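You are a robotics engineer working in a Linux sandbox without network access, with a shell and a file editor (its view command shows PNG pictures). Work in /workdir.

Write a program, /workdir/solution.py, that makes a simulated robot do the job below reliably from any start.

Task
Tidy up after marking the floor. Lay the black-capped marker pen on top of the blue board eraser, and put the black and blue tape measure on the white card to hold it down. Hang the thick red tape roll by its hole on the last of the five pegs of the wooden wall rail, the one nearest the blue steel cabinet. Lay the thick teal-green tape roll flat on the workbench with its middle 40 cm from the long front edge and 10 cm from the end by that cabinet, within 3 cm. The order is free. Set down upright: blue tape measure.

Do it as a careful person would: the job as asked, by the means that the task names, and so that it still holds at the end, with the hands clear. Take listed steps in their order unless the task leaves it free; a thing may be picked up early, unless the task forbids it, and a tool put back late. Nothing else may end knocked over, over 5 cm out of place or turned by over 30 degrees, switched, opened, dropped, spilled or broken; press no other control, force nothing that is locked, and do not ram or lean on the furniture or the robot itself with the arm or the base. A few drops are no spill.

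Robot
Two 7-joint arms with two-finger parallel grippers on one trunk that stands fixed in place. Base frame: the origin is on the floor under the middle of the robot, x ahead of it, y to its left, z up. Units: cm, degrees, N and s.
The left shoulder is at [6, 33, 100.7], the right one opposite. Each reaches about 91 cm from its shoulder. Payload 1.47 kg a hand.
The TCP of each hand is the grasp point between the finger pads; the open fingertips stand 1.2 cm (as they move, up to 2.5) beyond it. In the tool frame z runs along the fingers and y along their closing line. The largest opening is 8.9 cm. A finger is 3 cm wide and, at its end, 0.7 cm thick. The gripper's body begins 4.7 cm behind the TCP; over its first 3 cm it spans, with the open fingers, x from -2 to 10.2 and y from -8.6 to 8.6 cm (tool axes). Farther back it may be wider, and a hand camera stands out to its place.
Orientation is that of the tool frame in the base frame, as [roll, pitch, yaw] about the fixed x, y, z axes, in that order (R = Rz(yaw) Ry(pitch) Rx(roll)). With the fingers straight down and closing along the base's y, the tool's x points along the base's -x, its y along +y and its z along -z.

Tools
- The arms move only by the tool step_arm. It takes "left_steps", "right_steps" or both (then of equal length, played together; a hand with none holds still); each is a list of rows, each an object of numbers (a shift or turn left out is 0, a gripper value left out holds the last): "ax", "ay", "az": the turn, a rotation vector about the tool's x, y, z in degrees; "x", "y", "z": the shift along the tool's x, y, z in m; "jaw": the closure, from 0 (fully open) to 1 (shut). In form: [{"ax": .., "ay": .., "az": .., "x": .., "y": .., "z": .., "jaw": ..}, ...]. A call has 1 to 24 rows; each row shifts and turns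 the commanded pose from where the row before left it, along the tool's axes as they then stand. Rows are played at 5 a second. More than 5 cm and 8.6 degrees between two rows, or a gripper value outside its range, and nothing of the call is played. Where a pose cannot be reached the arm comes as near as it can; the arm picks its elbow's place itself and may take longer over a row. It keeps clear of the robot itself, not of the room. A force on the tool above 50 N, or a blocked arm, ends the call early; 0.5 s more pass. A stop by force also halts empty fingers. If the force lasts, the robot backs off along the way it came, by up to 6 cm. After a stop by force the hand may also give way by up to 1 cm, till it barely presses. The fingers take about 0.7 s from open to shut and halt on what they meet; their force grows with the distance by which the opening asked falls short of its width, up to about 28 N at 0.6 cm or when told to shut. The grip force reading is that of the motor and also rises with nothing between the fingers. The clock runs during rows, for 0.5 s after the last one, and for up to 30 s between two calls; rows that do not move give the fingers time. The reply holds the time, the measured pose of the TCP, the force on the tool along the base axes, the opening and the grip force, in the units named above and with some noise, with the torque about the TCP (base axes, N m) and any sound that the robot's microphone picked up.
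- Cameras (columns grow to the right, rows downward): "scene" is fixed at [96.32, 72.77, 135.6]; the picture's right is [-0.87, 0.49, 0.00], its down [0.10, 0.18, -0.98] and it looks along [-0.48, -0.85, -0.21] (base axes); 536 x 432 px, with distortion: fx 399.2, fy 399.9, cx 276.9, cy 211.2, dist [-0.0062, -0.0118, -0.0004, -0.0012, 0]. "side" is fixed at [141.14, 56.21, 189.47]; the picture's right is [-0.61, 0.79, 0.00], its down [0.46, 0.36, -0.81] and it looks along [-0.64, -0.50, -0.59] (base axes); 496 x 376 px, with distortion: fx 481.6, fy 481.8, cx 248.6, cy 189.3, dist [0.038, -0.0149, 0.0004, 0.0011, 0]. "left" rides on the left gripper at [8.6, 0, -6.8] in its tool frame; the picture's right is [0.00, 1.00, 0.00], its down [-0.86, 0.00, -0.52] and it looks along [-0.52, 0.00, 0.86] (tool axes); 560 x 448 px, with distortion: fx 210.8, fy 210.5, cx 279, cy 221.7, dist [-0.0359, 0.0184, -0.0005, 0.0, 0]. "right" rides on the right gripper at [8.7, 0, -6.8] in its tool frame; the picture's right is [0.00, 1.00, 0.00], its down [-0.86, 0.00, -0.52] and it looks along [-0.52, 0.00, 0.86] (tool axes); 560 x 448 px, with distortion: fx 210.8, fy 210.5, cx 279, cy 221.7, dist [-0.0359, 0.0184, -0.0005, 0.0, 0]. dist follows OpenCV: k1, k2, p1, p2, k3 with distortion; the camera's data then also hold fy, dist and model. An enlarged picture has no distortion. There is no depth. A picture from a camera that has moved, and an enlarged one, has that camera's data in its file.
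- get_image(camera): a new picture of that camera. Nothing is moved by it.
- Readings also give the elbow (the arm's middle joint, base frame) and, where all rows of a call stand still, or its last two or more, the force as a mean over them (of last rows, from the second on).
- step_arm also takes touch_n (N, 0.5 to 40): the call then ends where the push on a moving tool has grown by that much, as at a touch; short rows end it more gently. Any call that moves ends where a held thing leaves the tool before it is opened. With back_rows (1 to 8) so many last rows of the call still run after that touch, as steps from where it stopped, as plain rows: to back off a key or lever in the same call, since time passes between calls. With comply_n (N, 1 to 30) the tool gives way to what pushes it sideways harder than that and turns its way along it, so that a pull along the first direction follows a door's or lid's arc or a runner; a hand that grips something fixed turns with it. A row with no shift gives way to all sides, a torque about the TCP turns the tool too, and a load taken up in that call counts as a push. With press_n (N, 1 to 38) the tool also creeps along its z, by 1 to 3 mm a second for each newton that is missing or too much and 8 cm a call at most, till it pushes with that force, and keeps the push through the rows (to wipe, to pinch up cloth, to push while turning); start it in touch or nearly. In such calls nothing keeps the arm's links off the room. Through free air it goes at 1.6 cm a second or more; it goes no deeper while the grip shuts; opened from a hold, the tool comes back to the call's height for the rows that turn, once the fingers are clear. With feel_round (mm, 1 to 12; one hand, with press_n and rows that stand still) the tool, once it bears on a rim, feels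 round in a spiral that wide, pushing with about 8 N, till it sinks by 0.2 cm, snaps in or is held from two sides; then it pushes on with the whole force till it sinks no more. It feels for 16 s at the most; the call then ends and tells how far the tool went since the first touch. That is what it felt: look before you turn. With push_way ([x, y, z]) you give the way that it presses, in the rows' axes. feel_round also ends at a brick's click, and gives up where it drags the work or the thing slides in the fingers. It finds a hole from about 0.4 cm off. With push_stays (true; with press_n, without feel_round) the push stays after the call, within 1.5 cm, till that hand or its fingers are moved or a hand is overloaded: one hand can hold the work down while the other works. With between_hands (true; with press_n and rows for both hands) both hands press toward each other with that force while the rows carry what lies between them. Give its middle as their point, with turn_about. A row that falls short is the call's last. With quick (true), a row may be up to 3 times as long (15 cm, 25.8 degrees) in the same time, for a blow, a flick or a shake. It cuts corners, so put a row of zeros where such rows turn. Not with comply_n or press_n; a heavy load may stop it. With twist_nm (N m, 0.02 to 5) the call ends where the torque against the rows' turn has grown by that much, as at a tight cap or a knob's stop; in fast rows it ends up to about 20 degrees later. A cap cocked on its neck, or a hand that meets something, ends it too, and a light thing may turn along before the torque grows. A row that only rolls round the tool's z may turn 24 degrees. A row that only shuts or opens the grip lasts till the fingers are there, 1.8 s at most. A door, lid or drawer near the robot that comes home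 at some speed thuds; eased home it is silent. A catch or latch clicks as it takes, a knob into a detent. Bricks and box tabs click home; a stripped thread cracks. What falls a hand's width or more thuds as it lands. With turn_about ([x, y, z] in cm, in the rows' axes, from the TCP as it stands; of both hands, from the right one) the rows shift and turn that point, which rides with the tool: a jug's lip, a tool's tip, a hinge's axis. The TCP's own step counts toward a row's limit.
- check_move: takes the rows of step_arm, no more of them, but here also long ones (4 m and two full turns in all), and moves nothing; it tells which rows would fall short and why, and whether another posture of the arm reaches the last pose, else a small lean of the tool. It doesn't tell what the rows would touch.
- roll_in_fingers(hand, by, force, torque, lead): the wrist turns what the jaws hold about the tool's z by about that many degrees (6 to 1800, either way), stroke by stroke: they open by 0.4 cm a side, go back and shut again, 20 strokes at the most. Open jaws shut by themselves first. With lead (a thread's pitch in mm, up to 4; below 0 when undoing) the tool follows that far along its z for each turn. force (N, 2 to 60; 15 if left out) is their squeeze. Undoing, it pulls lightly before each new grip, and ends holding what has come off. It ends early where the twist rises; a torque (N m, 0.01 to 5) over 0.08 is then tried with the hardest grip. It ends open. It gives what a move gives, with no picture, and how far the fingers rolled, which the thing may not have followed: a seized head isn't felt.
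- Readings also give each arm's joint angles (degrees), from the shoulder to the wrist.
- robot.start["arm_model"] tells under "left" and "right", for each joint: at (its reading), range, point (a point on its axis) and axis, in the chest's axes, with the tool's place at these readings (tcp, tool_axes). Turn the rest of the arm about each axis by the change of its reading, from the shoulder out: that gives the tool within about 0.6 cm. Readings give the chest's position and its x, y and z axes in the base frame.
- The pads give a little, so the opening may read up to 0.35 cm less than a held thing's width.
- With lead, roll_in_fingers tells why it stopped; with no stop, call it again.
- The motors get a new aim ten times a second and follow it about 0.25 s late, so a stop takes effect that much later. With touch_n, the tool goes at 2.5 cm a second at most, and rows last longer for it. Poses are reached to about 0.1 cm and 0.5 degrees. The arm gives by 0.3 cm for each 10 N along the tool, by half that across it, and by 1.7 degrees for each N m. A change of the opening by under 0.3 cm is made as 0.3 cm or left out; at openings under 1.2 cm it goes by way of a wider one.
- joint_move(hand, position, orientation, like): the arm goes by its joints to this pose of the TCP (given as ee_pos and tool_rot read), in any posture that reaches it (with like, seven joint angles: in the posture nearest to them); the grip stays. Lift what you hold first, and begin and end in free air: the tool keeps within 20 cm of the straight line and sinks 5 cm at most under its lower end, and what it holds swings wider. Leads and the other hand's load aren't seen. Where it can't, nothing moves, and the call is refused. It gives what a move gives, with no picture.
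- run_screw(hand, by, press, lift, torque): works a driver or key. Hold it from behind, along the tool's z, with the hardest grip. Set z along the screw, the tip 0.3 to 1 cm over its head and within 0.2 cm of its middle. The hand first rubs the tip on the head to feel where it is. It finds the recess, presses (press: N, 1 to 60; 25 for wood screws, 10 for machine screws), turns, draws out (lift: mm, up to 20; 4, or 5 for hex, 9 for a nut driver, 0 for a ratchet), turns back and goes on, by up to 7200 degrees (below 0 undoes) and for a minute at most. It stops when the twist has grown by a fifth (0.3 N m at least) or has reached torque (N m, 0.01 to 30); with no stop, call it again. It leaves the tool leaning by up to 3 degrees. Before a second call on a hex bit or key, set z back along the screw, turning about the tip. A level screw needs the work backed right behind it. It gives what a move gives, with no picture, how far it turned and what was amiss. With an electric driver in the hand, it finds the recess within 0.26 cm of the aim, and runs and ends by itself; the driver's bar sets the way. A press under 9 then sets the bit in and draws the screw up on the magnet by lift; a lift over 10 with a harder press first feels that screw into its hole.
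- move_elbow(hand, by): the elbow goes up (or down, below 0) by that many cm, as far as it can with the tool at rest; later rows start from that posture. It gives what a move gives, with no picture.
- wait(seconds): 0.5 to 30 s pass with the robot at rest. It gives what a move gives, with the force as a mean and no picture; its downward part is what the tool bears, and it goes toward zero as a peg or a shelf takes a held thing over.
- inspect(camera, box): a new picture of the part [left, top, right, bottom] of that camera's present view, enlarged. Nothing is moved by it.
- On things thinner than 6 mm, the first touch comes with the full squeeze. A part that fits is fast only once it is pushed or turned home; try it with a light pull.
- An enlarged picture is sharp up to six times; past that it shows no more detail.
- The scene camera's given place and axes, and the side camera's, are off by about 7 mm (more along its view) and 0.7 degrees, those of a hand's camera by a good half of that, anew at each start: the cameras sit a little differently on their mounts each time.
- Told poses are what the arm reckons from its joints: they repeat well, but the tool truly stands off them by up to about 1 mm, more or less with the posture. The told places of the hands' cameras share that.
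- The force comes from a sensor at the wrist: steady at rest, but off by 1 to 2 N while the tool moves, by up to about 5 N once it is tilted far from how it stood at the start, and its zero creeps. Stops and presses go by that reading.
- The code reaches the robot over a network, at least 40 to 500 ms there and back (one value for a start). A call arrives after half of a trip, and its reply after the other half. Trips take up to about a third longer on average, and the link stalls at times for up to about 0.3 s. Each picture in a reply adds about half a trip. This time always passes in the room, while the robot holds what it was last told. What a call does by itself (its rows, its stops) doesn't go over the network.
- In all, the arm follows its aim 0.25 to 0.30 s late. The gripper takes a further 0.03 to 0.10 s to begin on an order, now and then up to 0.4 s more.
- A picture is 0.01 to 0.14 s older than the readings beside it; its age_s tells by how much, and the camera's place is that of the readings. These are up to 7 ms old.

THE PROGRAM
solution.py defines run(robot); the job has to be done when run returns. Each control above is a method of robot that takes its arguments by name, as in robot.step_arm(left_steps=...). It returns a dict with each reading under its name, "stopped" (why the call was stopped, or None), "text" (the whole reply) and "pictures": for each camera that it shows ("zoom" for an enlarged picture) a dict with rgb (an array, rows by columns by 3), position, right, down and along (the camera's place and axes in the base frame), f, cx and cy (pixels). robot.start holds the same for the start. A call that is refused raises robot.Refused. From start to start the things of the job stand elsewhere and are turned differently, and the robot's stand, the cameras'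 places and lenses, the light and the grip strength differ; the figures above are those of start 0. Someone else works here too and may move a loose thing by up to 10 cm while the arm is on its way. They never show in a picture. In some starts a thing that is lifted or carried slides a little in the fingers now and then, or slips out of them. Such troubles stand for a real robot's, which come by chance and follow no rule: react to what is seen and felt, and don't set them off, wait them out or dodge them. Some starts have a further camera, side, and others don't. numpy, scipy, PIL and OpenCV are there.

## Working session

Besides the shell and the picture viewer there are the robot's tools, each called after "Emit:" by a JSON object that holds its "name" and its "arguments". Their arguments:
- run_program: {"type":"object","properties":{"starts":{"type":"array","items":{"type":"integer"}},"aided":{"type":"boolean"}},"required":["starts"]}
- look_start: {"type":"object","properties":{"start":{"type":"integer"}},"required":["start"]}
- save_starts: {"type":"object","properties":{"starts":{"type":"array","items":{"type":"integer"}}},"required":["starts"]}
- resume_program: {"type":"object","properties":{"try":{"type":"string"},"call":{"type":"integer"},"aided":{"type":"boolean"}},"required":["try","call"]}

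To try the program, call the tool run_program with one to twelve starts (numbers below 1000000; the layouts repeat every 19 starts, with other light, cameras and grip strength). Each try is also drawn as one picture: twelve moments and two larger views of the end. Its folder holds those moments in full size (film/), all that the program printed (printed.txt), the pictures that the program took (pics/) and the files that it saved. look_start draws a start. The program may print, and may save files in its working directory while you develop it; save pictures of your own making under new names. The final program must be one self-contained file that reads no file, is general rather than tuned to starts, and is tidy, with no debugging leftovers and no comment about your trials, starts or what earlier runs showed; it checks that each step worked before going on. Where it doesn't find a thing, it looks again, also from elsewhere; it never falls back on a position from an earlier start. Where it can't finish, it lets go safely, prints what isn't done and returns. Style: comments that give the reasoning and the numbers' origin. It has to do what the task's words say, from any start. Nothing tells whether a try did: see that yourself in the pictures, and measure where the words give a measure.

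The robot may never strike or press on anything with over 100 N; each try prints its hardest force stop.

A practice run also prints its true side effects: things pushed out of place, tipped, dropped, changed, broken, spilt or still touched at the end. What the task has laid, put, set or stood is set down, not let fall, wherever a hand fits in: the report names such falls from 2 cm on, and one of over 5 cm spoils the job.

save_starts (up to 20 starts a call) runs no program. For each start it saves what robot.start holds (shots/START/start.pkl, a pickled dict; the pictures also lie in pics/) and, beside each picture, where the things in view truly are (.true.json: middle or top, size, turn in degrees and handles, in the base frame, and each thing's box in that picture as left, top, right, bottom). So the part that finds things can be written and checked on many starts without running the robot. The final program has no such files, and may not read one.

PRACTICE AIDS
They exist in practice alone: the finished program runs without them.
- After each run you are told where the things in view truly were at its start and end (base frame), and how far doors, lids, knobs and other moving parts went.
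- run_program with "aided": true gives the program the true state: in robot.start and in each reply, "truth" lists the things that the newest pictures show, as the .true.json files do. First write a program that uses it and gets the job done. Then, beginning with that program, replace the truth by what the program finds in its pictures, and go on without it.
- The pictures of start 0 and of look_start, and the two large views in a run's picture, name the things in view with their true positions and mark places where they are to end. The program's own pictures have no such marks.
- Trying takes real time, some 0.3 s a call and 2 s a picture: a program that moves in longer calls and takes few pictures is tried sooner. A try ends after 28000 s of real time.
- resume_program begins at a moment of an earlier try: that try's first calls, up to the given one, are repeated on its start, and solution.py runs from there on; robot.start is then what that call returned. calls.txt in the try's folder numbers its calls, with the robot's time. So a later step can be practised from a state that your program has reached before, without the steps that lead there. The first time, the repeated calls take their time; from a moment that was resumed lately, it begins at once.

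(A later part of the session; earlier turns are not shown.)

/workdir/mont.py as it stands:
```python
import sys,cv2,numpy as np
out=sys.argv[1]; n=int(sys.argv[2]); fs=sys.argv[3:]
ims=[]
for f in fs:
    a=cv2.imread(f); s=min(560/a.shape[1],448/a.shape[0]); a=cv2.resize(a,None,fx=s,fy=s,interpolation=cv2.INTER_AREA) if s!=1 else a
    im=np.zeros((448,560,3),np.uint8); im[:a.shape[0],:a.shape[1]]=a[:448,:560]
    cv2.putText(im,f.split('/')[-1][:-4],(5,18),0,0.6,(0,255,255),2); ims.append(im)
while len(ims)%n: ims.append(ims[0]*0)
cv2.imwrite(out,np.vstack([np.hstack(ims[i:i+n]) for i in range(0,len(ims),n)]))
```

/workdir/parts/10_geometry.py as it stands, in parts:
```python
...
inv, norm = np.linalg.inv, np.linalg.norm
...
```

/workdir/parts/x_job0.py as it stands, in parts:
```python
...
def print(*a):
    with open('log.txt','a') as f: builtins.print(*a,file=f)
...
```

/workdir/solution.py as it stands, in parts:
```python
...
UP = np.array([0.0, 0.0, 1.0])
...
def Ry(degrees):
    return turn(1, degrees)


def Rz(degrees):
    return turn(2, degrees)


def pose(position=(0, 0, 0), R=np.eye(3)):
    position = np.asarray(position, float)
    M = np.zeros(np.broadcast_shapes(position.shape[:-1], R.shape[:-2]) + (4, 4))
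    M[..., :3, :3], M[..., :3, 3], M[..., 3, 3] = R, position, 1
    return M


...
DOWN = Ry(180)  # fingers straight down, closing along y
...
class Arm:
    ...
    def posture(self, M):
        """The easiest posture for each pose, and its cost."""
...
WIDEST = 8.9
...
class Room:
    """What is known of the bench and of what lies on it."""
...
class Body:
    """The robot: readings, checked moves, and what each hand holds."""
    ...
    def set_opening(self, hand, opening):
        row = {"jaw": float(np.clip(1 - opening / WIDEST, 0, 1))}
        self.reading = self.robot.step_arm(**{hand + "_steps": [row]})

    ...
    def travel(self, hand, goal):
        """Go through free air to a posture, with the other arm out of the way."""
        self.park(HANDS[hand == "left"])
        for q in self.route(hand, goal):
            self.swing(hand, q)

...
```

Emit:
{"name": "run_program", "arguments": {"starts": [1,2,3,4,5,6,8,9,10,15,17,18], "aided": true}}

```text
start 1: the program ran to its end; ended at 126 s after 55 calls; force stops 0; side effects: none; picture: runs/006_start1/film.png
truly, at the start (base frame, cm): marker pen middle [41.7, 4.1, 90.9], turned -141.0 degrees; board eraser middle [49.8, -14.4, 91.5], turned -173.0 degrees; tape measure middle [59.6, -9.0, 93.3], turned 110.0 degrees; index card middle [71.1, 4.1, 90.1], turned 104.0 degrees; floor tape roll middle [68.2, -20.1, 92.5], turned 122.0 degrees; fifth tape peg top [89.4, -32.9, 130.6], turned -135.0 degrees; floor tape roll middle [55.3, 13.4, 92.5], turned 26.0 degrees
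truly, at the end (base frame, cm): marker pen middle [49.7, -14.4, 93.9], turned -83.0 degrees; board eraser middle [49.8, -14.4, 91.5], turned -173.0 degrees; tape measure middle [71.1, 4.1, 93.6], turned 134.0 degrees; index card middle [71.1, 4.1, 90.1], turned 104.0 degrees; floor tape roll middle [88.4, -31.8, 127.0], turned 52.0 degrees; fifth tape peg top [89.4, -32.9, 130.6], turned -135.0 degrees; floor tape roll middle [63.5, -21.3, 92.5], turned 0.0 degrees; rubber stamp middle [44.5, -37.5, 93.8], turned -135.0 degrees; top drawer middle [69.0, 5.6, 76.2], slid to 0.0 (shut 0.0, open 45.5); ink pad middle [61.5, -55.8, 90.8], turned -135.0 degrees
truly, parts that move: top drawer slides from 0 (shut) to 455 (open) mm: 0 at the start, 0 to 0 on the way, 0 at the end; second drawer slides from 0 (shut) to 455 (open) mm: 0 at the start, 0 to 0 on the way, 0 at the end; equipment cleaner bottle trigger turns from 0 (shut) to 20 (open) degrees: -0 at the start, -0 to -0 on the way, -0 at the end; first aid cabinet door turns from 0 (shut) to 105 (open) degrees: 0 at the start, 0 to 0 on the way, 0 at the end

start 2: the program ran to its end; ended at 19 s after 12 calls; force stops 0; side effects: spare tape is still touched; picture: runs/006_start2/film.png
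truly, at the start (base frame, cm): marker pen middle [26.4, 25.0, 90.9], turned -101.0 degrees; board eraser middle [34.5, 30.2, 91.5], turned -6.0 degrees; tape measure middle [46.7, 34.0, 93.3], turned 117.0 degrees; index card middle [45.7, 53.6, 90.1], turned 128.0 degrees; floor tape roll middle [63.3, 32.6, 92.5], turned 61.0 degrees; fifth tape peg top [86.5, 40.0, 130.6], turned -90.0 degrees; floor tape roll middle [27.8, 45.1, 92.5], turned 13.0 degrees; workbench top top [70.0, 132.5, 90.0], turned -180.0 degrees
truly, at the end (base frame, cm): marker pen middle [26.4, 25.0, 90.9], turned -101.0 degrees; board eraser middle [34.5, 30.2, 91.5], turned -6.0 degrees; tape measure middle [46.7, 34.0, 93.3], turned 117.0 degrees; index card middle [45.7, 53.6, 90.1], turned 128.0 degrees; floor tape roll middle [56.2, 32.4, 105.4], turned 60.0 degrees; fifth tape peg top [86.5, 40.0, 130.6], turned -90.0 degrees; floor tape roll middle [27.8, 45.1, 92.5], turned 13.0 degrees; workbench top top [70.0, 132.5, 90.0], turned -180.0 degrees; rubber stamp middle [58.0, 5.0, 93.8], turned -90.0 degrees; scrubbing brush middle [61.0, 72.3, 94.2], turned -95.0 degrees; ink pad middle [83.0, 4.0, 90.8], turned -90.0 degrees
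truly, parts that move: top drawer slides from 0 (shut) to 455 (open) mm: 0 at the start, 0 to 0 on the way, 0 at the end; second drawer slides from 0 (shut) to 455 (open) mm: 0 at the start, 0 to 0 on the way, 0 at the end

start 3: the program ran to its end; ended at 140 s after 67 calls; force stops 0; side effects: none; picture: runs/006_start3/film.png
truly, at the start (base frame, cm): marker pen middle [36.5, 2.4, 90.9], turned -130.0 degrees; board eraser middle [52.0, 1.2, 91.5], turned 16.0 degrees; tape measure middle [50.4, -14.2, 93.3], turned -160.0 degrees; index card middle [69.6, 5.8, 90.1], turned -50.0 degrees; floor tape roll middle [70.1, -14.7, 92.5], turned 176.0 degrees; fifth tape peg top [89.4, -32.9, 130.6], turned -135.0 degrees; floor tape roll middle [55.8, 19.7, 92.5], turned 57.0 degrees; workbench top top [143.2, 44.2, 90.0], turned 135.0 degrees; rubber stamp middle [44.5, -37.5, 93.8], turned -135.0 degrees; lid middle [51.6, -70.0, 108.3], turned 135.0 degrees
truly, at the end (base frame, cm): marker pen middle [52.1, 1.2, 94.0], turned -74.0 degrees; board eraser middle [52.0, 1.2, 91.5], turned 16.0 degrees; tape measure middle [69.7, 5.8, 93.6], turned 160.0 degrees; index card middle [69.6, 5.8, 90.1], turned -50.0 degrees; floor tape roll middle [88.4, -31.7, 127.0], turned -136.0 degrees; fifth tape peg top [89.4, -32.9, 130.6], turned -135.0 degrees; floor tape roll middle [63.6, -21.1, 92.5], turned 1.0 degrees; top drawer middle [69.0, 5.6, 76.2], slid to 0.0 (shut 0.0, open 45.5); lid middle [51.6, -70.0, 108.3], turned 135.0 degrees; first aid cabinet door middle [40.0, -74.1, 148.0], turned to 0.0 degrees (shut 0.0, open 105.0); rubber stamp middle [44.5, -37.5, 93.8], turned -135.0 degrees; drink bottle middle [51.6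, -70.0, 99.4], turned 135.0 degrees; scrubbing brush middle [94.3, 8.0, 94.2], turned -140.0 degrees
truly, parts that move: top drawer slides from 0 (shut) to 455 (open) mm: 0 at the start, 0 to 0 on the way, 0 at the end; second drawer slides from 0 (shut) to 455 (open) mm: 0 at the start, 0 to 0 on the way, 0 at the end; equipment cleaner bottle trigger turns from 0 (shut) to 20 (open) degrees: -0 at the start, -0 to -0 on the way, -0 at the end; first aid cabinet door turns from 0 (shut) to 105 (open) degrees: 0 at the start, 0 to 0 on the way, 0 at the end

start 4: the program ran to its end; ended at 123 s after 46 calls; force stops 0; side effects: none; picture: runs/006_start4/film.png
truly, at the start (base frame, cm): marker pen middle [32.5, -5.3, 90.9], turned -54.0 degrees; board eraser middle [44.8, -16.3, 91.5], turned -136.0 degrees; tape measure middle [56.0, -11.3, 93.3], turned -77.0 degrees; index card middle [73.4, -16.4, 90.1], turned -120.0 degrees; floor tape roll middle [58.4, -28.6, 92.5], turned -78.0 degrees; fifth tape peg top [85.9, -36.4, 130.6], turned -135.0 degrees; floor tape roll middle [43.8, 6.2, 92.5], turned 141.0 degrees; workbench top top [139.7, 40.7, 90.0], turned 135.0 degrees
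truly, at the end (base frame, cm): marker pen middle [44.6, -16.3, 93.9], turned -46.0 degrees; board eraser middle [44.8, -16.3, 91.5], turned -136.0 degrees; tape measure middle [73.2, -16.3, 93.6], turned -30.0 degrees; index card middle [73.4, -16.4, 90.1], turned -120.0 degrees; floor tape roll middle [84.9, -35.4, 127.0], turned 41.0 degrees; fifth tape peg top [85.9, -36.4, 130.6], turned -135.0 degrees; floor tape roll middle [60.1, -24.9, 92.5], turned 134.0 degrees; workbench top top [139.7, 40.7, 90.0], turned 135.0 degrees; rubber stamp middle [41.0, -41.0, 93.8], turned -135.0 degrees; top drawer middle [65.5, 2.1, 76.2], slid to 0.0 (shut 0.0, open 45.5)
truly, parts that move: top drawer slides from 0 (shut) to 455 (open) mm: 0 at the start, 0 to 0 on the way, 0 at the end; second drawer slides from 0 (shut) to 455 (open) mm: 0 at the start, 0 to 0 on the way, 0 at the end; equipment cleaner bottle trigger turns from 0 (shut) to 20 (open) degrees: -0 at the start, -0 to -0 on the way, -0 at the end

start 5: the program ran to its end; ended at 103 s after 46 calls; force stops 0; side effects: none; picture: runs/006_start5/film.png
truly, at the start (base frame, cm): marker pen middle [39.2, 2.8, 90.9], turned -27.0 degrees; board eraser middle [47.4, -10.7, 91.5], turned 35.0 degrees; tape measure middle [69.1, -12.2, 93.3], turned -21.0 degrees; index card middle [78.8, -6.3, 90.1], turned -25.0 degrees; floor tape roll middle [63.4, -26.8, 92.5], turned -8.0 degrees; fifth tape peg top [85.9, -36.4, 130.6], turned -135.0 degrees; floor tape roll middle [52.0, 9.1, 92.5], turned -129.0 degrees; workbench top top [139.7, 40.7, 90.0], turned 135.0 degrees
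truly, at the end (base frame, cm): marker pen middle [47.3, -10.9, 93.9], turned -55.0 degrees; board eraser middle [47.4, -10.7, 91.5], turned 35.0 degrees; tape measure middle [78.9, -6.4, 93.6], turned 5.0 degrees; index card middle [78.8, -6.3, 90.1], turned -25.0 degrees; floor tape roll middle [84.9, -35.4, 127.0], turned 41.0 degrees; fifth tape peg top [85.9, -36.4, 130.6], turned -135.0 degrees; floor tape roll middle [60.0, -24.8, 92.5], turned -166.0 degrees; workbench top top [139.7, 40.7, 90.0], turned 135.0 degrees; rubber stamp middle [41.0, -41.0, 93.8], turned -135.0 degrees; top drawer middle [65.5, 2.1, 76.2], slid to 0.0 (shut 0.0, open 45.5)
truly, parts that move: top drawer slides from 0 (shut) to 455 (open) mm: 0 at the start, 0 to 0 on the way, 0 at the end; second drawer slides from 0 (shut) to 455 (open) mm: 0 at the start, 0 to 0 on the way, 0 at the end; equipment cleaner bottle trigger turns from 0 (shut) to 20 (open) degrees: -0 at the start, -0 to -0 on the way, -0 at the end

start 6: the program ran to its end; ended at 124 s after 52 calls; force stops 0; side effects: none; picture: runs/006_start6/film.png
truly, at the start (base frame, cm): marker pen middle [35.7, 0.6, 90.9], turned 80.0 degrees; board eraser middle [46.4, -5.2, 91.5], turned 135.0 degrees; tape measure middle [73.1, -9.7, 93.3], turned -89.0 degrees; index card middle [73.8, 9.1, 90.1], turned 109.0 degrees; floor tape roll middle [60.0, -23.5, 92.5], turned -5.0 degrees; fifth tape peg top [89.4, -32.9, 130.6], turned -135.0 degrees; floor tape roll middle [52.3, 8.3, 92.5], turned 133.0 degrees; workbench top top [143.2, 44.2, 90.0], turned 135.0 degrees
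truly, at the end (base frame, cm): marker pen middle [46.6, -5.3, 93.9], turned 45.0 degrees; board eraser middle [46.4, -5.2, 91.5], turned 135.0 degrees; tape measure middle [73.8, 9.1, 93.6], turned -131.0 degrees; index card middle [73.8, 9.1, 90.1], turned 109.0 degrees; floor tape roll middle [88.5, -31.8, 127.0], turned 51.0 degrees; fifth tape peg top [89.4, -32.9, 130.6], turned -135.0 degrees; floor tape roll middle [63.6, -21.3, 92.5], turned 75.0 degrees; workbench top top [143.2, 44.2, 90.0], turned 135.0 degrees; rubber stamp middle [44.5, -37.5, 93.8], turned -135.0 degrees; top drawer middle [69.0, 5.6, 76.2], slid to 0.0 (shut 0.0, open 45.5); lid middle [51.6, -70.0, 108.3], turned 135.0 degrees; first aid cabinet door middle [40.0, -74.1, 148.0], turned to 0.0 degrees (shut 0.0, open 105.0); drink bottle middle [51.6, -70.0, 99.4], turned 135.0 degrees
truly, parts that move: top drawer slides from 0 (shut) to 455 (open) mm: 0 at the start, 0 to 0 on the way, 0 at the end; second drawer slides from 0 (shut) to 455 (open) mm: 0 at the start, 0 to 0 on the way, 0 at the end; equipment cleaner bottle trigger turns from 0 (shut) to 20 (open) degrees: -0 at the start, -0 to -0 on the way, -0 at the end; kitchen scale tare button slides from 0 (shut) to 2 (open) mm: -0 at the start, -0 to -0 on the way, -0 at the end; first aid cabinet door turns from 0 (shut) to 105 (open) degrees: 0 at the start, 0 to 0 on the way, 0 at the end

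start 8: the program ran to its end; ended at 151 s after 72 calls; force stops 0; side effects: tape measure tipped; picture: runs/006_start8/film.png
truly, at the start (base frame, cm): marker pen middle [44.8, 5.4, 90.9], turned -134.0 degrees; board eraser middle [51.0, -19.4, 91.5], turned 47.0 degrees; tape measure middle [57.1, -14.3, 93.3], turned 127.0 degrees; index card middle [80.0, 2.8, 90.1], turned -114.0 degrees; floor tape roll middle [67.5, -23.4, 92.5], turned -124.0 degrees; fifth tape peg top [93.0, -36.4, 130.6], turned -135.0 degrees; floor tape roll middle [60.5, 3.1, 92.5], turned 97.0 degrees; workbench top top [146.7, 40.7, 90.0], turned 135.0 degrees
truly, at the end (base frame, cm): marker pen middle [51.1, -19.3, 93.9], turned 137.0 degrees; board eraser middle [51.0, -19.4, 91.5], turned 47.0 degrees; tape measure middle [76.9, -0.4, 91.8], turned 172.0 degrees; index card middle [81.3, 4.0, 90.4], turned -109.0 degrees; floor tape roll middle [92.1, -35.4, 127.0], turned -107.0 degrees; fifth tape peg top [93.0, -36.4, 130.6], turned -135.0 degrees; floor tape roll middle [67.3, -24.7, 92.5], turned 91.0 degrees; rubber stamp middle [48.1, -41.0, 93.8], turned -135.0 degrees; top drawer middle [72.6, 2.1, 76.2], slid to 0.0 (shut 0.0, open 45.5); ink pad middle [65.0, -59.4, 90.8], turned -135.0 degrees
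truly, parts that move: top drawer slides from 0 (shut) to 455 (open) mm: 0 at the start, 0 to 0 on the way, 0 at the end; second drawer slides from 0 (shut) to 455 (open) mm: 0 at the start, 0 to 0 on the way, 0 at the end; first aid cabinet door turns from 0 (shut) to 105 (open) degrees: 0 at the start, 0 to 0 on the way, 0 at the end

start 9: the program ran to its end; ended at 20 s after 12 calls; force stops 0; side effects: spare tape is still touched; picture: runs/006_start9/film.png
truly, at the start (base frame, cm): marker pen middle [25.8, 21.6, 90.9], turned -134.0 degrees; board eraser middle [38.8, 22.8, 91.5], turned 2.0 degrees; tape measure middle [51.1, 40.6, 93.3], turned 99.0 degrees; index card middle [62.5, 50.6, 90.1], turned -156.0 degrees; floor tape roll middle [61.5, 27.5, 92.5], turned 150.0 degrees; fifth tape peg top [86.5, 35.0, 130.6], turned -90.0 degrees; floor tape roll middle [40.3, 40.0, 92.5], turned 156.0 degrees; workbench top top [70.0, 127.5, 90.0], turned -180.0 degrees
truly, at the end (base frame, cm): marker pen middle [25.8, 21.6, 90.9], turned -134.0 degrees; board eraser middle [38.8, 22.8, 91.5], turned 2.0 degrees; tape measure middle [51.1, 40.6, 93.3], turned 99.0 degrees; index card middle [62.5, 50.6, 90.1], turned -156.0 degrees; floor tape roll middle [46.7, 30.1, 111.5], turned 152.0 degrees; fifth tape peg top [86.5, 35.0, 130.6], turned -90.0 degrees; floor tape roll middle [40.3, 40.0, 92.5], turned 156.0 degrees; rubber stamp middle [58.0, 0.0, 93.8], turned -90.0 degrees
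truly, parts that move: top drawer slides from 0 (shut) to 455 (open) mm: 0 at the start, 0 to 0 on the way, 0 at the end; second drawer slides from 0 (shut) to 455 (open) mm: 0 at the start, 0 to 0 on the way, 0 at the end

start 10: the program ran to its end; ended at 135 s after 56 calls; force stops 0; side effects: none; picture: runs/006_start10/film.png
truly, at the start (base frame, cm): marker pen middle [43.0, -7.4, 90.9], turned 46.0 degrees; board eraser middle [54.0, -7.8, 91.5], turned -50.0 degrees; tape measure middle [51.3, -19.8, 93.3], turned -43.0 degrees; index card middle [74.5, 4.4, 90.1], turned -6.0 degrees; floor tape roll middle [72.1, -24.0, 92.5], turned -151.0 degrees; fifth tape peg top [93.0, -36.4, 130.6], turned -135.0 degrees; floor tape roll middle [60.3, 10.4, 92.5], turned -133.0 degrees; workbench top top [146.7, 40.7, 90.0], turned 135.0 degrees
truly, at the end (base frame, cm): marker pen middle [54.2, -8.0, 93.9], turned 40.0 degrees; board eraser middle [54.0, -7.8, 91.5], turned -50.0 degrees; tape measure middle [74.5, 4.4, 93.6], turned -6.0 degrees; index card middle [74.5, 4.4, 90.1], turned -6.0 degrees; floor tape roll middle [92.0, -35.4, 127.0], turned -123.0 degrees; fifth tape peg top [93.0, -36.4, 130.6], turned -135.0 degrees; floor tape roll middle [67.2, -24.9, 92.5], turned 179.0 degrees; workbench top top [146.7, 40.7, 90.0], turned 135.0 degrees; top drawer middle [72.6, 2.1, 76.2], slid to 0.0 (shut 0.0, open 45.5); rubber stamp middle [48.1, -41.0, 93.8], turned -135.0 degrees
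truly, parts that move: top drawer slides from 0 (shut) to 455 (open) mm: 0 at the start, 0 to 0 on the way, 0 at the end; second drawer slides from 0 (shut) to 455 (open) mm: 0 at the start, 0 to 0 on the way, 0 at the end; equipment cleaner bottle trigger turns from 0 (shut) to 20 (open) degrees: -0 at the start, -0 to -0 on the way, -0 at the end; first aid cabinet door turns from 0 (shut) to 105 (open) degrees: 0 at the start, 0 to 0 on the way, 0 at the end

start 15: the program ran to its end; ended at 139 s after 59 calls; force stops 0; side effects: none; picture: runs/006_start15/film.png
truly, at the start (base frame, cm): marker pen middle [39.5, -1.7, 90.9], turned -160.0 degrees; board eraser middle [47.2, -13.3, 91.5], turned 49.0 degrees; tape measure middle [80.6, -22.5, 93.3], turned -99.0 degrees; index card middle [70.7, -6.8, 90.1], turned 109.0 degrees; floor tape roll middle [67.2, -24.7, 92.5], turned -45.0 degrees; fifth tape peg top [93.0, -36.4, 130.6], turned -135.0 degrees; floor tape roll middle [55.2, 9.2, 92.5], turned -89.0 degrees
truly, at the end (base frame, cm): marker pen middle [47.3, -13.1, 93.9], turned 139.0 degrees; board eraser middle [47.2, -13.3, 91.5], turned 49.0 degrees; tape measure middle [70.4, -6.9, 93.6], turned -71.0 degrees; index card middle [70.7, -6.8, 90.1], turned 109.0 degrees; floor tape roll middle [91.9, -35.4, 127.0], turned 55.0 degrees; fifth tape peg top [93.0, -36.4, 130.6], turned -135.0 degrees; floor tape roll middle [67.2, -24.6, 92.5], turned -134.0 degrees; rubber stamp middle [48.1, -41.0, 93.8], turned -135.0 degrees; top drawer middle [72.6, 2.1, 76.2], slid to 0.0 (shut 0.0, open 45.5)
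truly, parts that move: top drawer slides from 0 (shut) to 455 (open) mm: 0 at the start, 0 to 0 on the way, 0 at the end; second drawer slides from 0 (shut) to 455 (open) mm: 0 at the start, 0 to 0 on the way, 0 at the end

start 17: the program ran to its end; ended at 23 s after 12 calls; force stops 0; side effects: spare tape is still touched; picture: runs/006_start17/film.png
truly, at the start (base frame, cm): marker pen middle [22.8, 30.6, 90.9], turned 111.0 degrees; board eraser middle [36.5, 34.1, 91.5], turned -180.0 degrees; tape measure middle [45.4, 29.7, 93.3], turned -111.0 degrees; index card middle [44.3, 51.9, 90.1], turned 174.0 degrees; floor tape roll middle [61.6, 33.0, 92.5], turned -151.0 degrees; fifth tape peg top [86.5, 45.0, 130.6], turned -90.0 degrees; floor tape roll middle [27.9, 47.3, 92.5], turned -3.0 degrees; workbench top top [70.0, 137.5, 90.0], turned -180.0 degrees
truly, at the end (base frame, cm): marker pen middle [22.8, 30.6, 90.9], turned 111.0 degrees; board eraser middle [36.5, 34.1, 91.5], turned -180.0 degrees; tape measure middle [45.4, 29.7, 93.3], turned -111.0 degrees; index card middle [44.3, 51.9, 90.1], turned 174.0 degrees; floor tape roll middle [54.7, 33.3, 105.6], turned -152.0 degrees; fifth tape peg top [86.5, 45.0, 130.6], turned -90.0 degrees; floor tape roll middle [27.9, 47.3, 92.5], turned -3.0 degrees; workbench top top [70.0, 137.5, 90.0], turned -180.0 degrees; rubber stamp middle [58.0, 10.0, 93.8], turned -90.0 degrees; ink pad middle [83.0, 9.0, 90.8], turned -90.0 degrees; top drawer middle [44.9, 57.8, 76.2], slid to 0.0 (shut 0.0, open 45.5)
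truly, parts that move: top drawer slides from 0 (shut) to 455 (open) mm: 0 at the start, 0 to 0 on the way, 0 at the end

start 18: the program ran to its end; ended at 24 s after 12 calls; force stops 0; side effects: spare tape is still touched; picture: runs/006_start18/film.png
truly, at the start (base frame, cm): marker pen middle [40.9, 5.8, 90.9], turned -61.0 degrees; board eraser middle [51.4, -8.3, 91.5], turned 80.0 degrees; tape measure middle [77.8, -8.9, 93.3], turned -41.0 degrees; index card middle [68.7, 2.8, 90.1], turned 35.0 degrees; floor tape roll middle [71.1, -18.2, 92.5], turned 177.0 degrees; fifth tape peg top [93.0, -29.3, 130.6], turned -135.0 degrees; floor tape roll middle [58.9, 15.8, 92.5], turned 41.0 degrees; rubber stamp middle [48.1, -33.9, 93.8], turned -135.0 degrees; lid middle [55.2, -66.5, 108.3], turned 135.0 degrees
truly, at the end (base frame, cm): marker pen middle [40.9, 5.8, 90.9], turned -61.0 degrees; board eraser middle [51.4, -8.3, 91.5], turned 80.0 degrees; tape measure middle [77.8, -8.9, 93.3], turned -41.0 degrees; index card middle [68.7, 2.8, 90.1], turned 35.0 degrees; floor tape roll middle [69.4, -18.6, 100.5], turned 180.0 degrees; fifth tape peg top [93.0, -29.3, 130.6], turned -135.0 degrees; floor tape roll middle [58.9, 15.8, 92.5], turned 41.0 degrees; rubber stamp middle [48.1, -33.9, 93.8], turned -135.0 degrees; top drawer middle [72.6, 9.2, 76.2], slid to 0.0 (shut 0.0, open 45.5); ink pad middle [65.0, -52.3, 90.8], turned -135.0 degrees; scrubbing brush middle [97.8, 11.5, 94.2], turned -140.0 degrees
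truly, parts that move: top drawer slides from 0 (shut) to 455 (open) mm: 0 at the start, 0 to 0 on the way, 0 at the end; second drawer slides from 0 (shut) to 455 (open) mm: 0 at the start, 0 to 0 on the way, 0 at the end
```

```bash
cd /workdir/runs; for d in 006_start*; do grep -H '!!' $d/log.txt | cut -c1-220; done; echo; grep -B3 -A6 'TROUBLE' 006_start8/log.txt | cut -c1-170 | head -50
```

```text
006_start15/log.txt:   !! TROUBLE the tape measure slipped out of the fingers
006_start17/log.txt:   !! TROUBLE the left arm's move was refused: it found no way there; nothing moved
006_start18/log.txt:   !! TROUBLE the right arm's move was refused: it found no way there; nothing moved
006_start2/log.txt:   !! TROUBLE the left arm's move was refused: it found no way there; nothing moved
006_start3/log.txt:   !! TROUBLE bad grip
006_start8/log.txt:   !! TROUBLE the tape measure slipped out of the fingers
006_start8/log.txt:   !! MOVED card [80.   2.8 90.1] -> [81.3  4.  90.4] at trouble
006_start8/log.txt:   !! TROUBLE no plan
006_start8/log.txt:   !! TROUBLE no plan
006_start8/log.txt:   !! TROUBLE bad grip
006_start9/log.txt:   !! TROUBLE the left arm's move was refused: it found no way there; nothing moved

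  61s down     tcp [ 56.8 -13.9  93.9] obj [57.1, -14.3, 93.3] yaw 127.0 tilt 1 in-hand [0.  0.  0.8] op 6.48 F [0.1, -0.1, 0.0] q [-40.  25.  -2. 102. -15.  19.  24.]  
  63s shut     tcp [ 56.8 -13.9  94. ] obj [57.1, -14.3, 93.3] yaw 127.0 tilt 0 in-hand [0.  0.  0.8] op 3.2 F [-0.9, 1.1, 1.2] q [-40.  25.  -3. 102. -15.  19.  24.]  
  64s lifted   tcp [ 55.  -12.2 101.9] obj [55.3, -12.6, 101.3] yaw 126.0 tilt 1 in-hand [ 0.  -0.   0.8] op 3.2 F [0.2, -0.1, -3.1] q [-40.  15.  -2. 103. -14.  28.  22.
   !! TROUBLE the tape measure slipped out of the fingers
   !! MOVED card [80.   2.8 90.1] -> [81.3  4.  90.4] at trouble
  66s trouble  tcp [ 75.2   1.4 102.7] obj [76.9, -0.4, 91.8] yaw 172.0 tilt 87 in-hand [-4.3  0.8 10.3] op 0.0 F [1.2, 1.7, 0.2] q [-22.  34.  -4.  74.  -0.  37.   4.] s
  66s trouble  tcp [ 21.9 -51.8 122.1] obj [76.9, -0.4, 91.8] yaw 172.0 tilt 87 in-hand [ 62.2 -42.4  30.2] op 4.28 F [0.7, 0.2, -0.2] q [-51. -35.   0. 105.   0. 110. -5
  69s later    tcp [ 21.8 -51.8 122.1] obj [76.9, -0.4, 91.8] yaw 172.0 tilt 87 in-hand [ 62.2 -42.5  30.2] op 4.28 F [0.1, 0.0, -0.2] q [-51. -35.   0. 105.   0. 110. -5
   !! TROUBLE no plan
  69s trouble  tcp [ 74.9   1.1 102.5] obj [76.9, -0.4, 91.8] yaw 172.0 tilt 87 in-hand [-4.1  0.3 10.2] op 0.0 F [0.3, 0.4, 0.3] q [-22.  34.  -4.  74.  -0.  37.   4.]  
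  69s trouble  tcp [ 21.8 -51.8 122.1] obj [76.9, -0.4, 91.8] yaw 172.0 tilt 87 in-hand [ 62.2 -42.5  30.2] op 4.28 F [0.1, 0.0, -0.2] q [-51. -35.   0. 105.   0. 110. -5
  74s later    tcp [ 21.8 -51.8 122.1] obj [76.9, -0.4, 91.8] yaw 172.0 tilt 87 in-hand [ 62.2 -42.5  30.2] op 4.28 F [0.1, -0.1, -0.1] q [-51. -35.   0. 105.   0. 110. -
   !! TROUBLE no plan
  74s trouble  tcp [ 74.9   1.1 102.5] obj [76.9, -0.4, 91.8] yaw 172.0 tilt 87 in-hand [-4.1  0.3 10.2] op 0.0 F [0.2, 0.3, 0.1] q [-22.  34.  -4.  74.  -0.  37.   4.]  
  74s trouble  tcp [ 21.8 -51.8 122.1] obj [76.9, -0.4, 91.8] yaw 172.0 tilt 87 in-hand [ 62.2 -42.5  30.2] op 4.28 F [0.1, -0.1, -0.1] q [-51. -35.   0. 105.   0. 110. -
  78s later    tcp [ 21.8 -51.8 122.1] obj [76.9, -0.4, 91.8] yaw 172.0 tilt 87 in-hand [ 62.2 -42.5  30.2] op 4.28 F [0.1, -0.1, -0.2] q [-51. -35.   0. 105.   0. 110. -
teal roll right 0.0 grip 5
  90s hover    tcp [ 56.    2.5 102.2] obj [60.5, 3.1, 92.5] yaw 97.0 tilt 0 in-hand [0.  4.5 9.7] op 4.8 F [0.3, -0.1, 0.0] q [ 35.  29.   1.  69.  -0.  82. -61.]  
  94s down     tcp [56.   2.6 94.2] obj [60.5, 3.1, 92.5] yaw 97.0 tilt 0 in-hand [-0.   4.5  1.7] op 4.8 F [0.0, -0.2, 0.2] q [ 34.  30.   2.  81.  -1.  70. -61.]  
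--
  113s hover    tcp [ 44.8   5.4 100.8] obj [44.8, 5.4, 90.9] yaw -134.0 tilt 0 in-hand [0.  0.1 9.9] op 4.96 F [0.3, -0.2, 0.0] q [44. 14.  0. 93.  0. 73. -1.]  
  117s down     tcp [44.8  5.4 92.7] obj [52.6, 9.5, 90.9] yaw -134.0 tilt 0 in-hand [8.4 2.7 1.8] op 4.96 F [0.0, -0.2, 0.3] q [ 44.  16.   1. 103.  -0.  61.  -1.]  
  119s shut     tcp [44.8  5.4 92.8] obj [52.6, 9.5, 90.9] yaw -134.0 tilt 0 in-hand [8.4 2.7 1.9] op 0.0 F [-0.2, -0.2, 0.1] q [ 44.  16.   1. 103.  -1.  61.  -1.]  
   !! TROUBLE bad grip
  121s trouble  tcp [ 21.9  51.8 122. ] obj [52.6, 9.5, 90.9] yaw -134.0 tilt 0 in-hand [-8.9 51.5 31.2] op 0.0 F [0.3, 0.0, 0.0] q [ 50. -35.  -0. 105.  -0. 110.   4.]  
  121s trouble  tcp [ 44.8   5.3 100.7] obj [52.6, 9.5, 90.9] yaw -134.0 tilt 0 in-hand [8.4 2.8 9.8] op 5.0 F [0.2, -0.2, -0.6] q [43. 13.  2. 94.  0. 73. -2.]  
  124s later    tcp [ 44.8   5.4 100.8] obj [52.6, 9.5, 90.9] yaw -134.0 tilt 0 in-hand [8.3 2.9 9.9] op 5.0 F [0.0, -0.2, -0.1] q [43. 13.  2. 94.  0. 73. -2.]  
marker right 0.0 grip 0
  129s hover    tcp [ 52.3   9.2 100.8] obj [52.6, 9.5, 90.9] yaw -134.0 tilt 0 in-hand [0.4 0.  9.9] op 5.0 F [-0.1, -0.2, 0.1] q [42. 32.  1. 67. -1. 81. -3.]  
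  133s down     tcp [52.5  9.5 92.7] obj [52.6, 9.5, 90.9] yaw -134.0 tilt 0 in-hand [0.1 0.  1.8] op 5.0 F [-0.1, -0.3, 0.1] q [41. 34.  1. 77. -1. 69. -3.]  
```

```bash
cd /workdir/runs; grep -B2 -A4 'TROUBLE' 006_start15/log.txt | cut -c1-125 | head -9; grep -A1 TROUBLE 006_start8/log.txt >/dev/null; grep -m1 ' trouble ' 006_start8/log.txt | cut -c165-; grep -B3 'TROUBLE' 006_start3/log.txt | cut -c1-110; python3 - <<'E'
import glob,re,numpy as np
for f in sorted(glob.glob('006_start*/log.txt')):
    name=None
    for l in open(f):
        if not l.startswith(' '): name=l.strip(); ref=None
        m=re.search(r's (\w+) +tcp.*tilt (\d+) in-hand \[(.*?)\] op (\S+)',l)
        if m and m[1] in('shut','lifted','pre','over','near','in','mid'):
            v=np.array(m[3].split(),float)
            if ref is not None and np.linalg.norm(v-ref)>0.3: print(f[:11],name,m[1],ref,'->',v,'tilt',m[2],'op',m[4])
            ref=v
E
for s in 2 18; do tail -6 006_start$s/log.txt | cut -c1-180; done; tail -7 006_start2/calls.txt; cd 006_start8/pics; ls *.png | tr '\n' ' '
```

```text
  53s down     tcp [ 80.2 -22.4  94. ] obj [80.6, -22.5, 93.3] yaw -99.0 tilt 1 in-hand [0.1 0.1 0.8] op 8.88 F [-0.1, 0.1, -
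  55s shut     tcp [ 80.2 -22.4  94. ] obj [80.7, -22.3, 93.3] yaw -99.0 tilt 0 in-hand [ 0.1 -0.1  0.9] op 7.2 F [-0.6, 0.0,
   !! TROUBLE the tape measure slipped out of the fingers
  57s trouble  tcp [ 21.9  51.8 122. ] obj [78.7, -22.7, 93.3] yaw -98.0 tilt 1 in-hand [-28.2 -89.4  28.5] op 8.88 F [-0.2, 
  57s trouble  tcp [ 78.  -22.8 101.9] obj [78.7, -22.7, 93.3] yaw -98.0 tilt 1 in-hand [-2.9 -0.2  8.1] op 1.55 F [0.4, 0.7,
  60s later    tcp [ 78.  -22.8 101.9] obj [78.7, -22.7, 93.3] yaw -98.0 tilt 1 in-hand [-2.9 -0.2  8.1] op 0.0 F [0.1, 0.0, 
tape measure right 3.4 grip 13
 4.] stopped (left hand): the held thing left the tool; the commanded pose is now the measured  
  110s hover    tcp [ 36.5   2.4 100.7] obj [36.5, 2.4, 90.9] yaw -130.0 tilt 0 in-hand [-0.1  0.   9.8] op 5.
  114s down     tcp [36.5  2.3 92.8] obj [42.1, -2.5, 91.0] yaw -121.0 tilt 108 in-hand [-0.   7.4  1.8] op 5.
  115s shut     tcp [36.5  2.4 92.8] obj [42.1, -2.5, 91.0] yaw -121.0 tilt 108 in-hand [-0.1  7.4  1.8] op 0.
   !! TROUBLE bad grip
006_start15 tape measure right 3.4 grip 13 over [-0.  -0.1  0.8] -> [-0.1 -0.1  1.2] tilt 4 op 7.15
006_start4/ teal roll right 0.0 grip 60 lifted [-0.  -4.5  1.7] -> [ 0.  -4.4  2.4] tilt 1 op 2.01
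006_start4/ teal roll right 0.0 grip 60 over [ 0.  -4.4  2.4] -> [-0.  -4.5  2.8] tilt 0 op 2.01
006_start8/ teal roll right 0.0 grip 5 over [0.  4.5 1.7] -> [0.  4.4 2.5] tilt 1 op 2.0
  12s shut     tcp [58.7 33.7 94.2] obj [63.2, 32.6, 92.5] yaw 61.0 tilt 0 in-hand [ 0.  -4.6  1.8] op 2.33 F [0.5, 0.1, 0.1] q [ -2.  12.   3. 106.  -1.  62. 105.]  
  14s lifted   tcp [ 58.8  33.6 102.2] obj [63.2, 32.5, 100.4] yaw 60.0 tilt 1 in-hand [ 0.  -4.5  1.8] op 2.33 F [-0.1, 0.2, -3.8] q [ -2.  10.   3.  95.  -0.  75. 105.]  
   !! TROUBLE the left arm's move was refused: it found no way there; nothing moved
  15s trouble  tcp [ 51.8  33.5 107.2] obj [56.2, 32.4, 105.4] yaw 60.0 tilt 1 in-hand [ 0.  -4.6  1.8] op 2.33 F [0.2, 0.0, -3.4] q [ -2.  -4.   2. 104.   1.  80. 104.]  
  15s trouble  tcp [ 21.8 -51.8 122. ] obj [56.2, 32.4, 105.4] yaw 60.0 tilt 1 in-hand [75.9 50.2 16.5] op 8.88 F [0.1, 0.1, 0.2] q [ -45.  -35.   -2.  105.   -2.  110. -149.]  
  18s later    tcp [ 21.8 -51.9 122. ] obj [56.2, 32.4, 105.4] yaw 60.0 tilt 1 in-hand [75.9 50.2 16.5] op 8.88 F [0.1, 0.1, 0.1] q [ -45.  -35.   -2.  105.   -2.  110. -149.]  
  16s shut     tcp [ 70.2 -13.7  94.2] obj [71.3, -18.1, 92.5] yaw 180.0 tilt 0 in-hand [-0.2  4.6  1.7] op 2.44 F [0.7, 0.1, 0.2] q [18. 32. -1. 81. -0. 55.  5.]  
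  18s lifted   tcp [ 68.2 -14.2 102.2] obj [69.4, -18.6, 100.5] yaw 180.0 tilt 1 in-hand [-0.1  4.6  1.7] op 2.44 F [0.4, -0.1, -3.5] q [18. 26. -1. 77. -1. 65.  6.]  
   !! TROUBLE the right arm's move was refused: it found no way there; nothing moved
  18s trouble  tcp [ 21.9  51.9 122. ] obj [69.4, -18.6, 100.5] yaw 180.0 tilt 1 in-hand [-24.2 -81.4  21.6] op 8.88 F [0.1, 0.1, 0.2] q [  50.  -35.   -0.  105.   -0.  110. -147.]
  18s trouble  tcp [ 68.2 -14.2 102.2] obj [69.4, -18.6, 100.5] yaw 180.0 tilt 1 in-hand [-0.1  4.6  1.7] op 2.44 F [0.4, -0.1, -3.5] q [18. 26. -1. 77. -1. 65.  6.]  
  22s later    tcp [ 68.2 -14.2 102.1] obj [69.4, -18.6, 100.5] yaw 180.0 tilt 1 in-hand [-0.1  4.6  1.7] op 2.44 F [-0.2, -0.1, -3.6] q [18. 26. -1. 77. -1. 65.  6.]  
5 12.1 s step_arm
6 13.6 s step_arm
7 14.9 s joint_move
8 17.8 s wait
9 17.9 s get_image
10 18.2 s get_image
11 18.5 s get_image
000_left.png 000_right.png 000_scene.png 000_side.png 040_scene.png 041_left.png 042_right.png 044_scene.png 045_left.png 046_right.png 048_scene.png 049_left.png 050_right.png 077_scene.png 078_left.png 079_right.png 
```

```bash
cd /workdir/runs/006_start8/pics; python3 /workdir/mont.py /workdir/v/m.png 2 040_scene.png 041_left.png
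```

```text
(no output)
```

View /workdir/v/m.png

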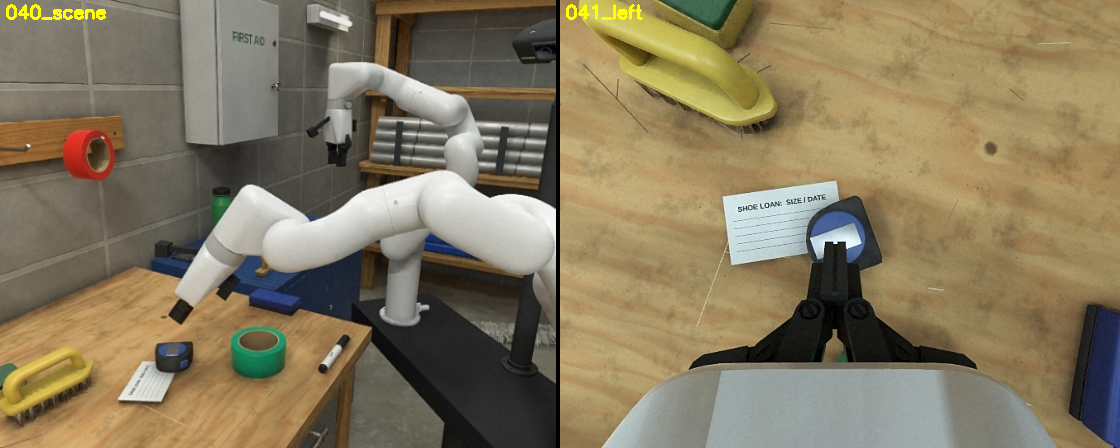

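Emit:
{"name": "save_starts", "arguments": {"starts": [19,20,21,22,23,24,25,26,27,28,29,30,31,32,33,34,35,36,37,38]}}

```text
shots/19: start.pkl, pics/000_scene.true.json, pics/000_right.true.json, pics/000_left.true.json, pics/000_side.true.json
shots/20: start.pkl, pics/000_scene.true.json, pics/000_right.true.json, pics/000_left.true.json, pics/000_side.true.json
shots/21: start.pkl, pics/000_scene.true.json, pics/000_right.true.json, pics/000_left.true.json, pics/000_side.true.json
shots/22: start.pkl, pics/000_scene.true.json, pics/000_right.true.json, pics/000_left.true.json, pics/000_side.true.json
shots/23: start.pkl, pics/000_scene.true.json, pics/000_right.true.json, pics/000_left.true.json, pics/000_side.true.json
shots/24: start.pkl, pics/000_scene.true.json, pics/000_right.true.json, pics/000_left.true.json, pics/000_side.true.json
shots/25: start.pkl, pics/000_scene.true.json, pics/000_right.true.json, pics/000_left.true.json, pics/000_side.true.json
shots/26: start.pkl, pics/000_scene.true.json, pics/000_right.true.json, pics/000_left.true.json, pics/000_side.true.json
shots/27: start.pkl, pics/000_scene.true.json, pics/000_right.true.json, pics/000_left.true.json, pics/000_side.true.json
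shots/28: start.pkl, pics/000_scene.true.json, pics/000_right.true.json, pics/000_left.true.json, pics/000_side.true.json
shots/29: start.pkl, pics/000_scene.true.json, pics/000_right.true.json, pics/000_left.true.json, pics/000_side.true.json
shots/30: start.pkl, pics/000_scene.true.json, pics/000_right.true.json, pics/000_left.true.json, pics/000_side.true.json
shots/31: start.pkl, pics/000_scene.true.json, pics/000_right.true.json, pics/000_left.true.json, pics/000_side.true.json
shots/32: start.pkl, pics/000_scene.true.json, pics/000_right.true.json, pics/000_left.true.json, pics/000_side.true.json
shots/33: start.pkl, pics/000_scene.true.json, pics/000_right.true.json, pics/000_left.true.json, pics/000_side.true.json
shots/34: start.pkl, pics/000_scene.true.json, pics/000_right.true.json, pics/000_left.true.json, pics/000_side.true.json
shots/35: start.pkl, pics/000_scene.true.json, pics/000_right.true.json, pics/000_left.true.json, pics/000_side.true.json
shots/36: start.pkl, pics/000_scene.true.json, pics/000_right.true.json, pics/000_left.true.json, pics/000_side.true.json
shots/37: start.pkl, pics/000_scene.true.json, pics/000_right.true.json, pics/000_left.true.json, pics/000_side.true.json
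shots/38: start.pkl, pics/000_scene.true.json, pics/000_right.true.json, pics/000_left.true.json, pics/000_side.true.json
```

```bash
cd /workdir; grep -n -m3 -E 'wait|get_image' runs/006_start8/calls.txt; cat > parts/x_run.py <<'E'
def run(robot):
    room=Room(); room.bench=pose([31.84,-3.52,90],Rz(-45)); b=Body(robot,room); h='left'; A=b.arms[h]
    b.set_opening(h,WIDEST)
    c=np.array([76.9,-0.4,91.8])
    for d in (22,):
        R=Rz(np.arange(0,360,10))@DOWN@Ry(31.1)
        M=pose(c+d*UP-R@[8.6,0,-6.8],R); q,cost=A.posture(M)
        b.travel(h,q[cost.argmin()]); robot.get_image(camera=h); r=robot.inspect(camera=h,box=[279-60,222-48,279+60,222+48])
    print([t for t in r['truth'] if 'meas' in t['name'] or 'card' in t['name']])
E
cat parts/[0-5]*.py parts/x_run.py > solution.py
```

```text
28:28 69.2 s wait
29:29 69.6 s get_image
30:30 70.1 s get_image
```

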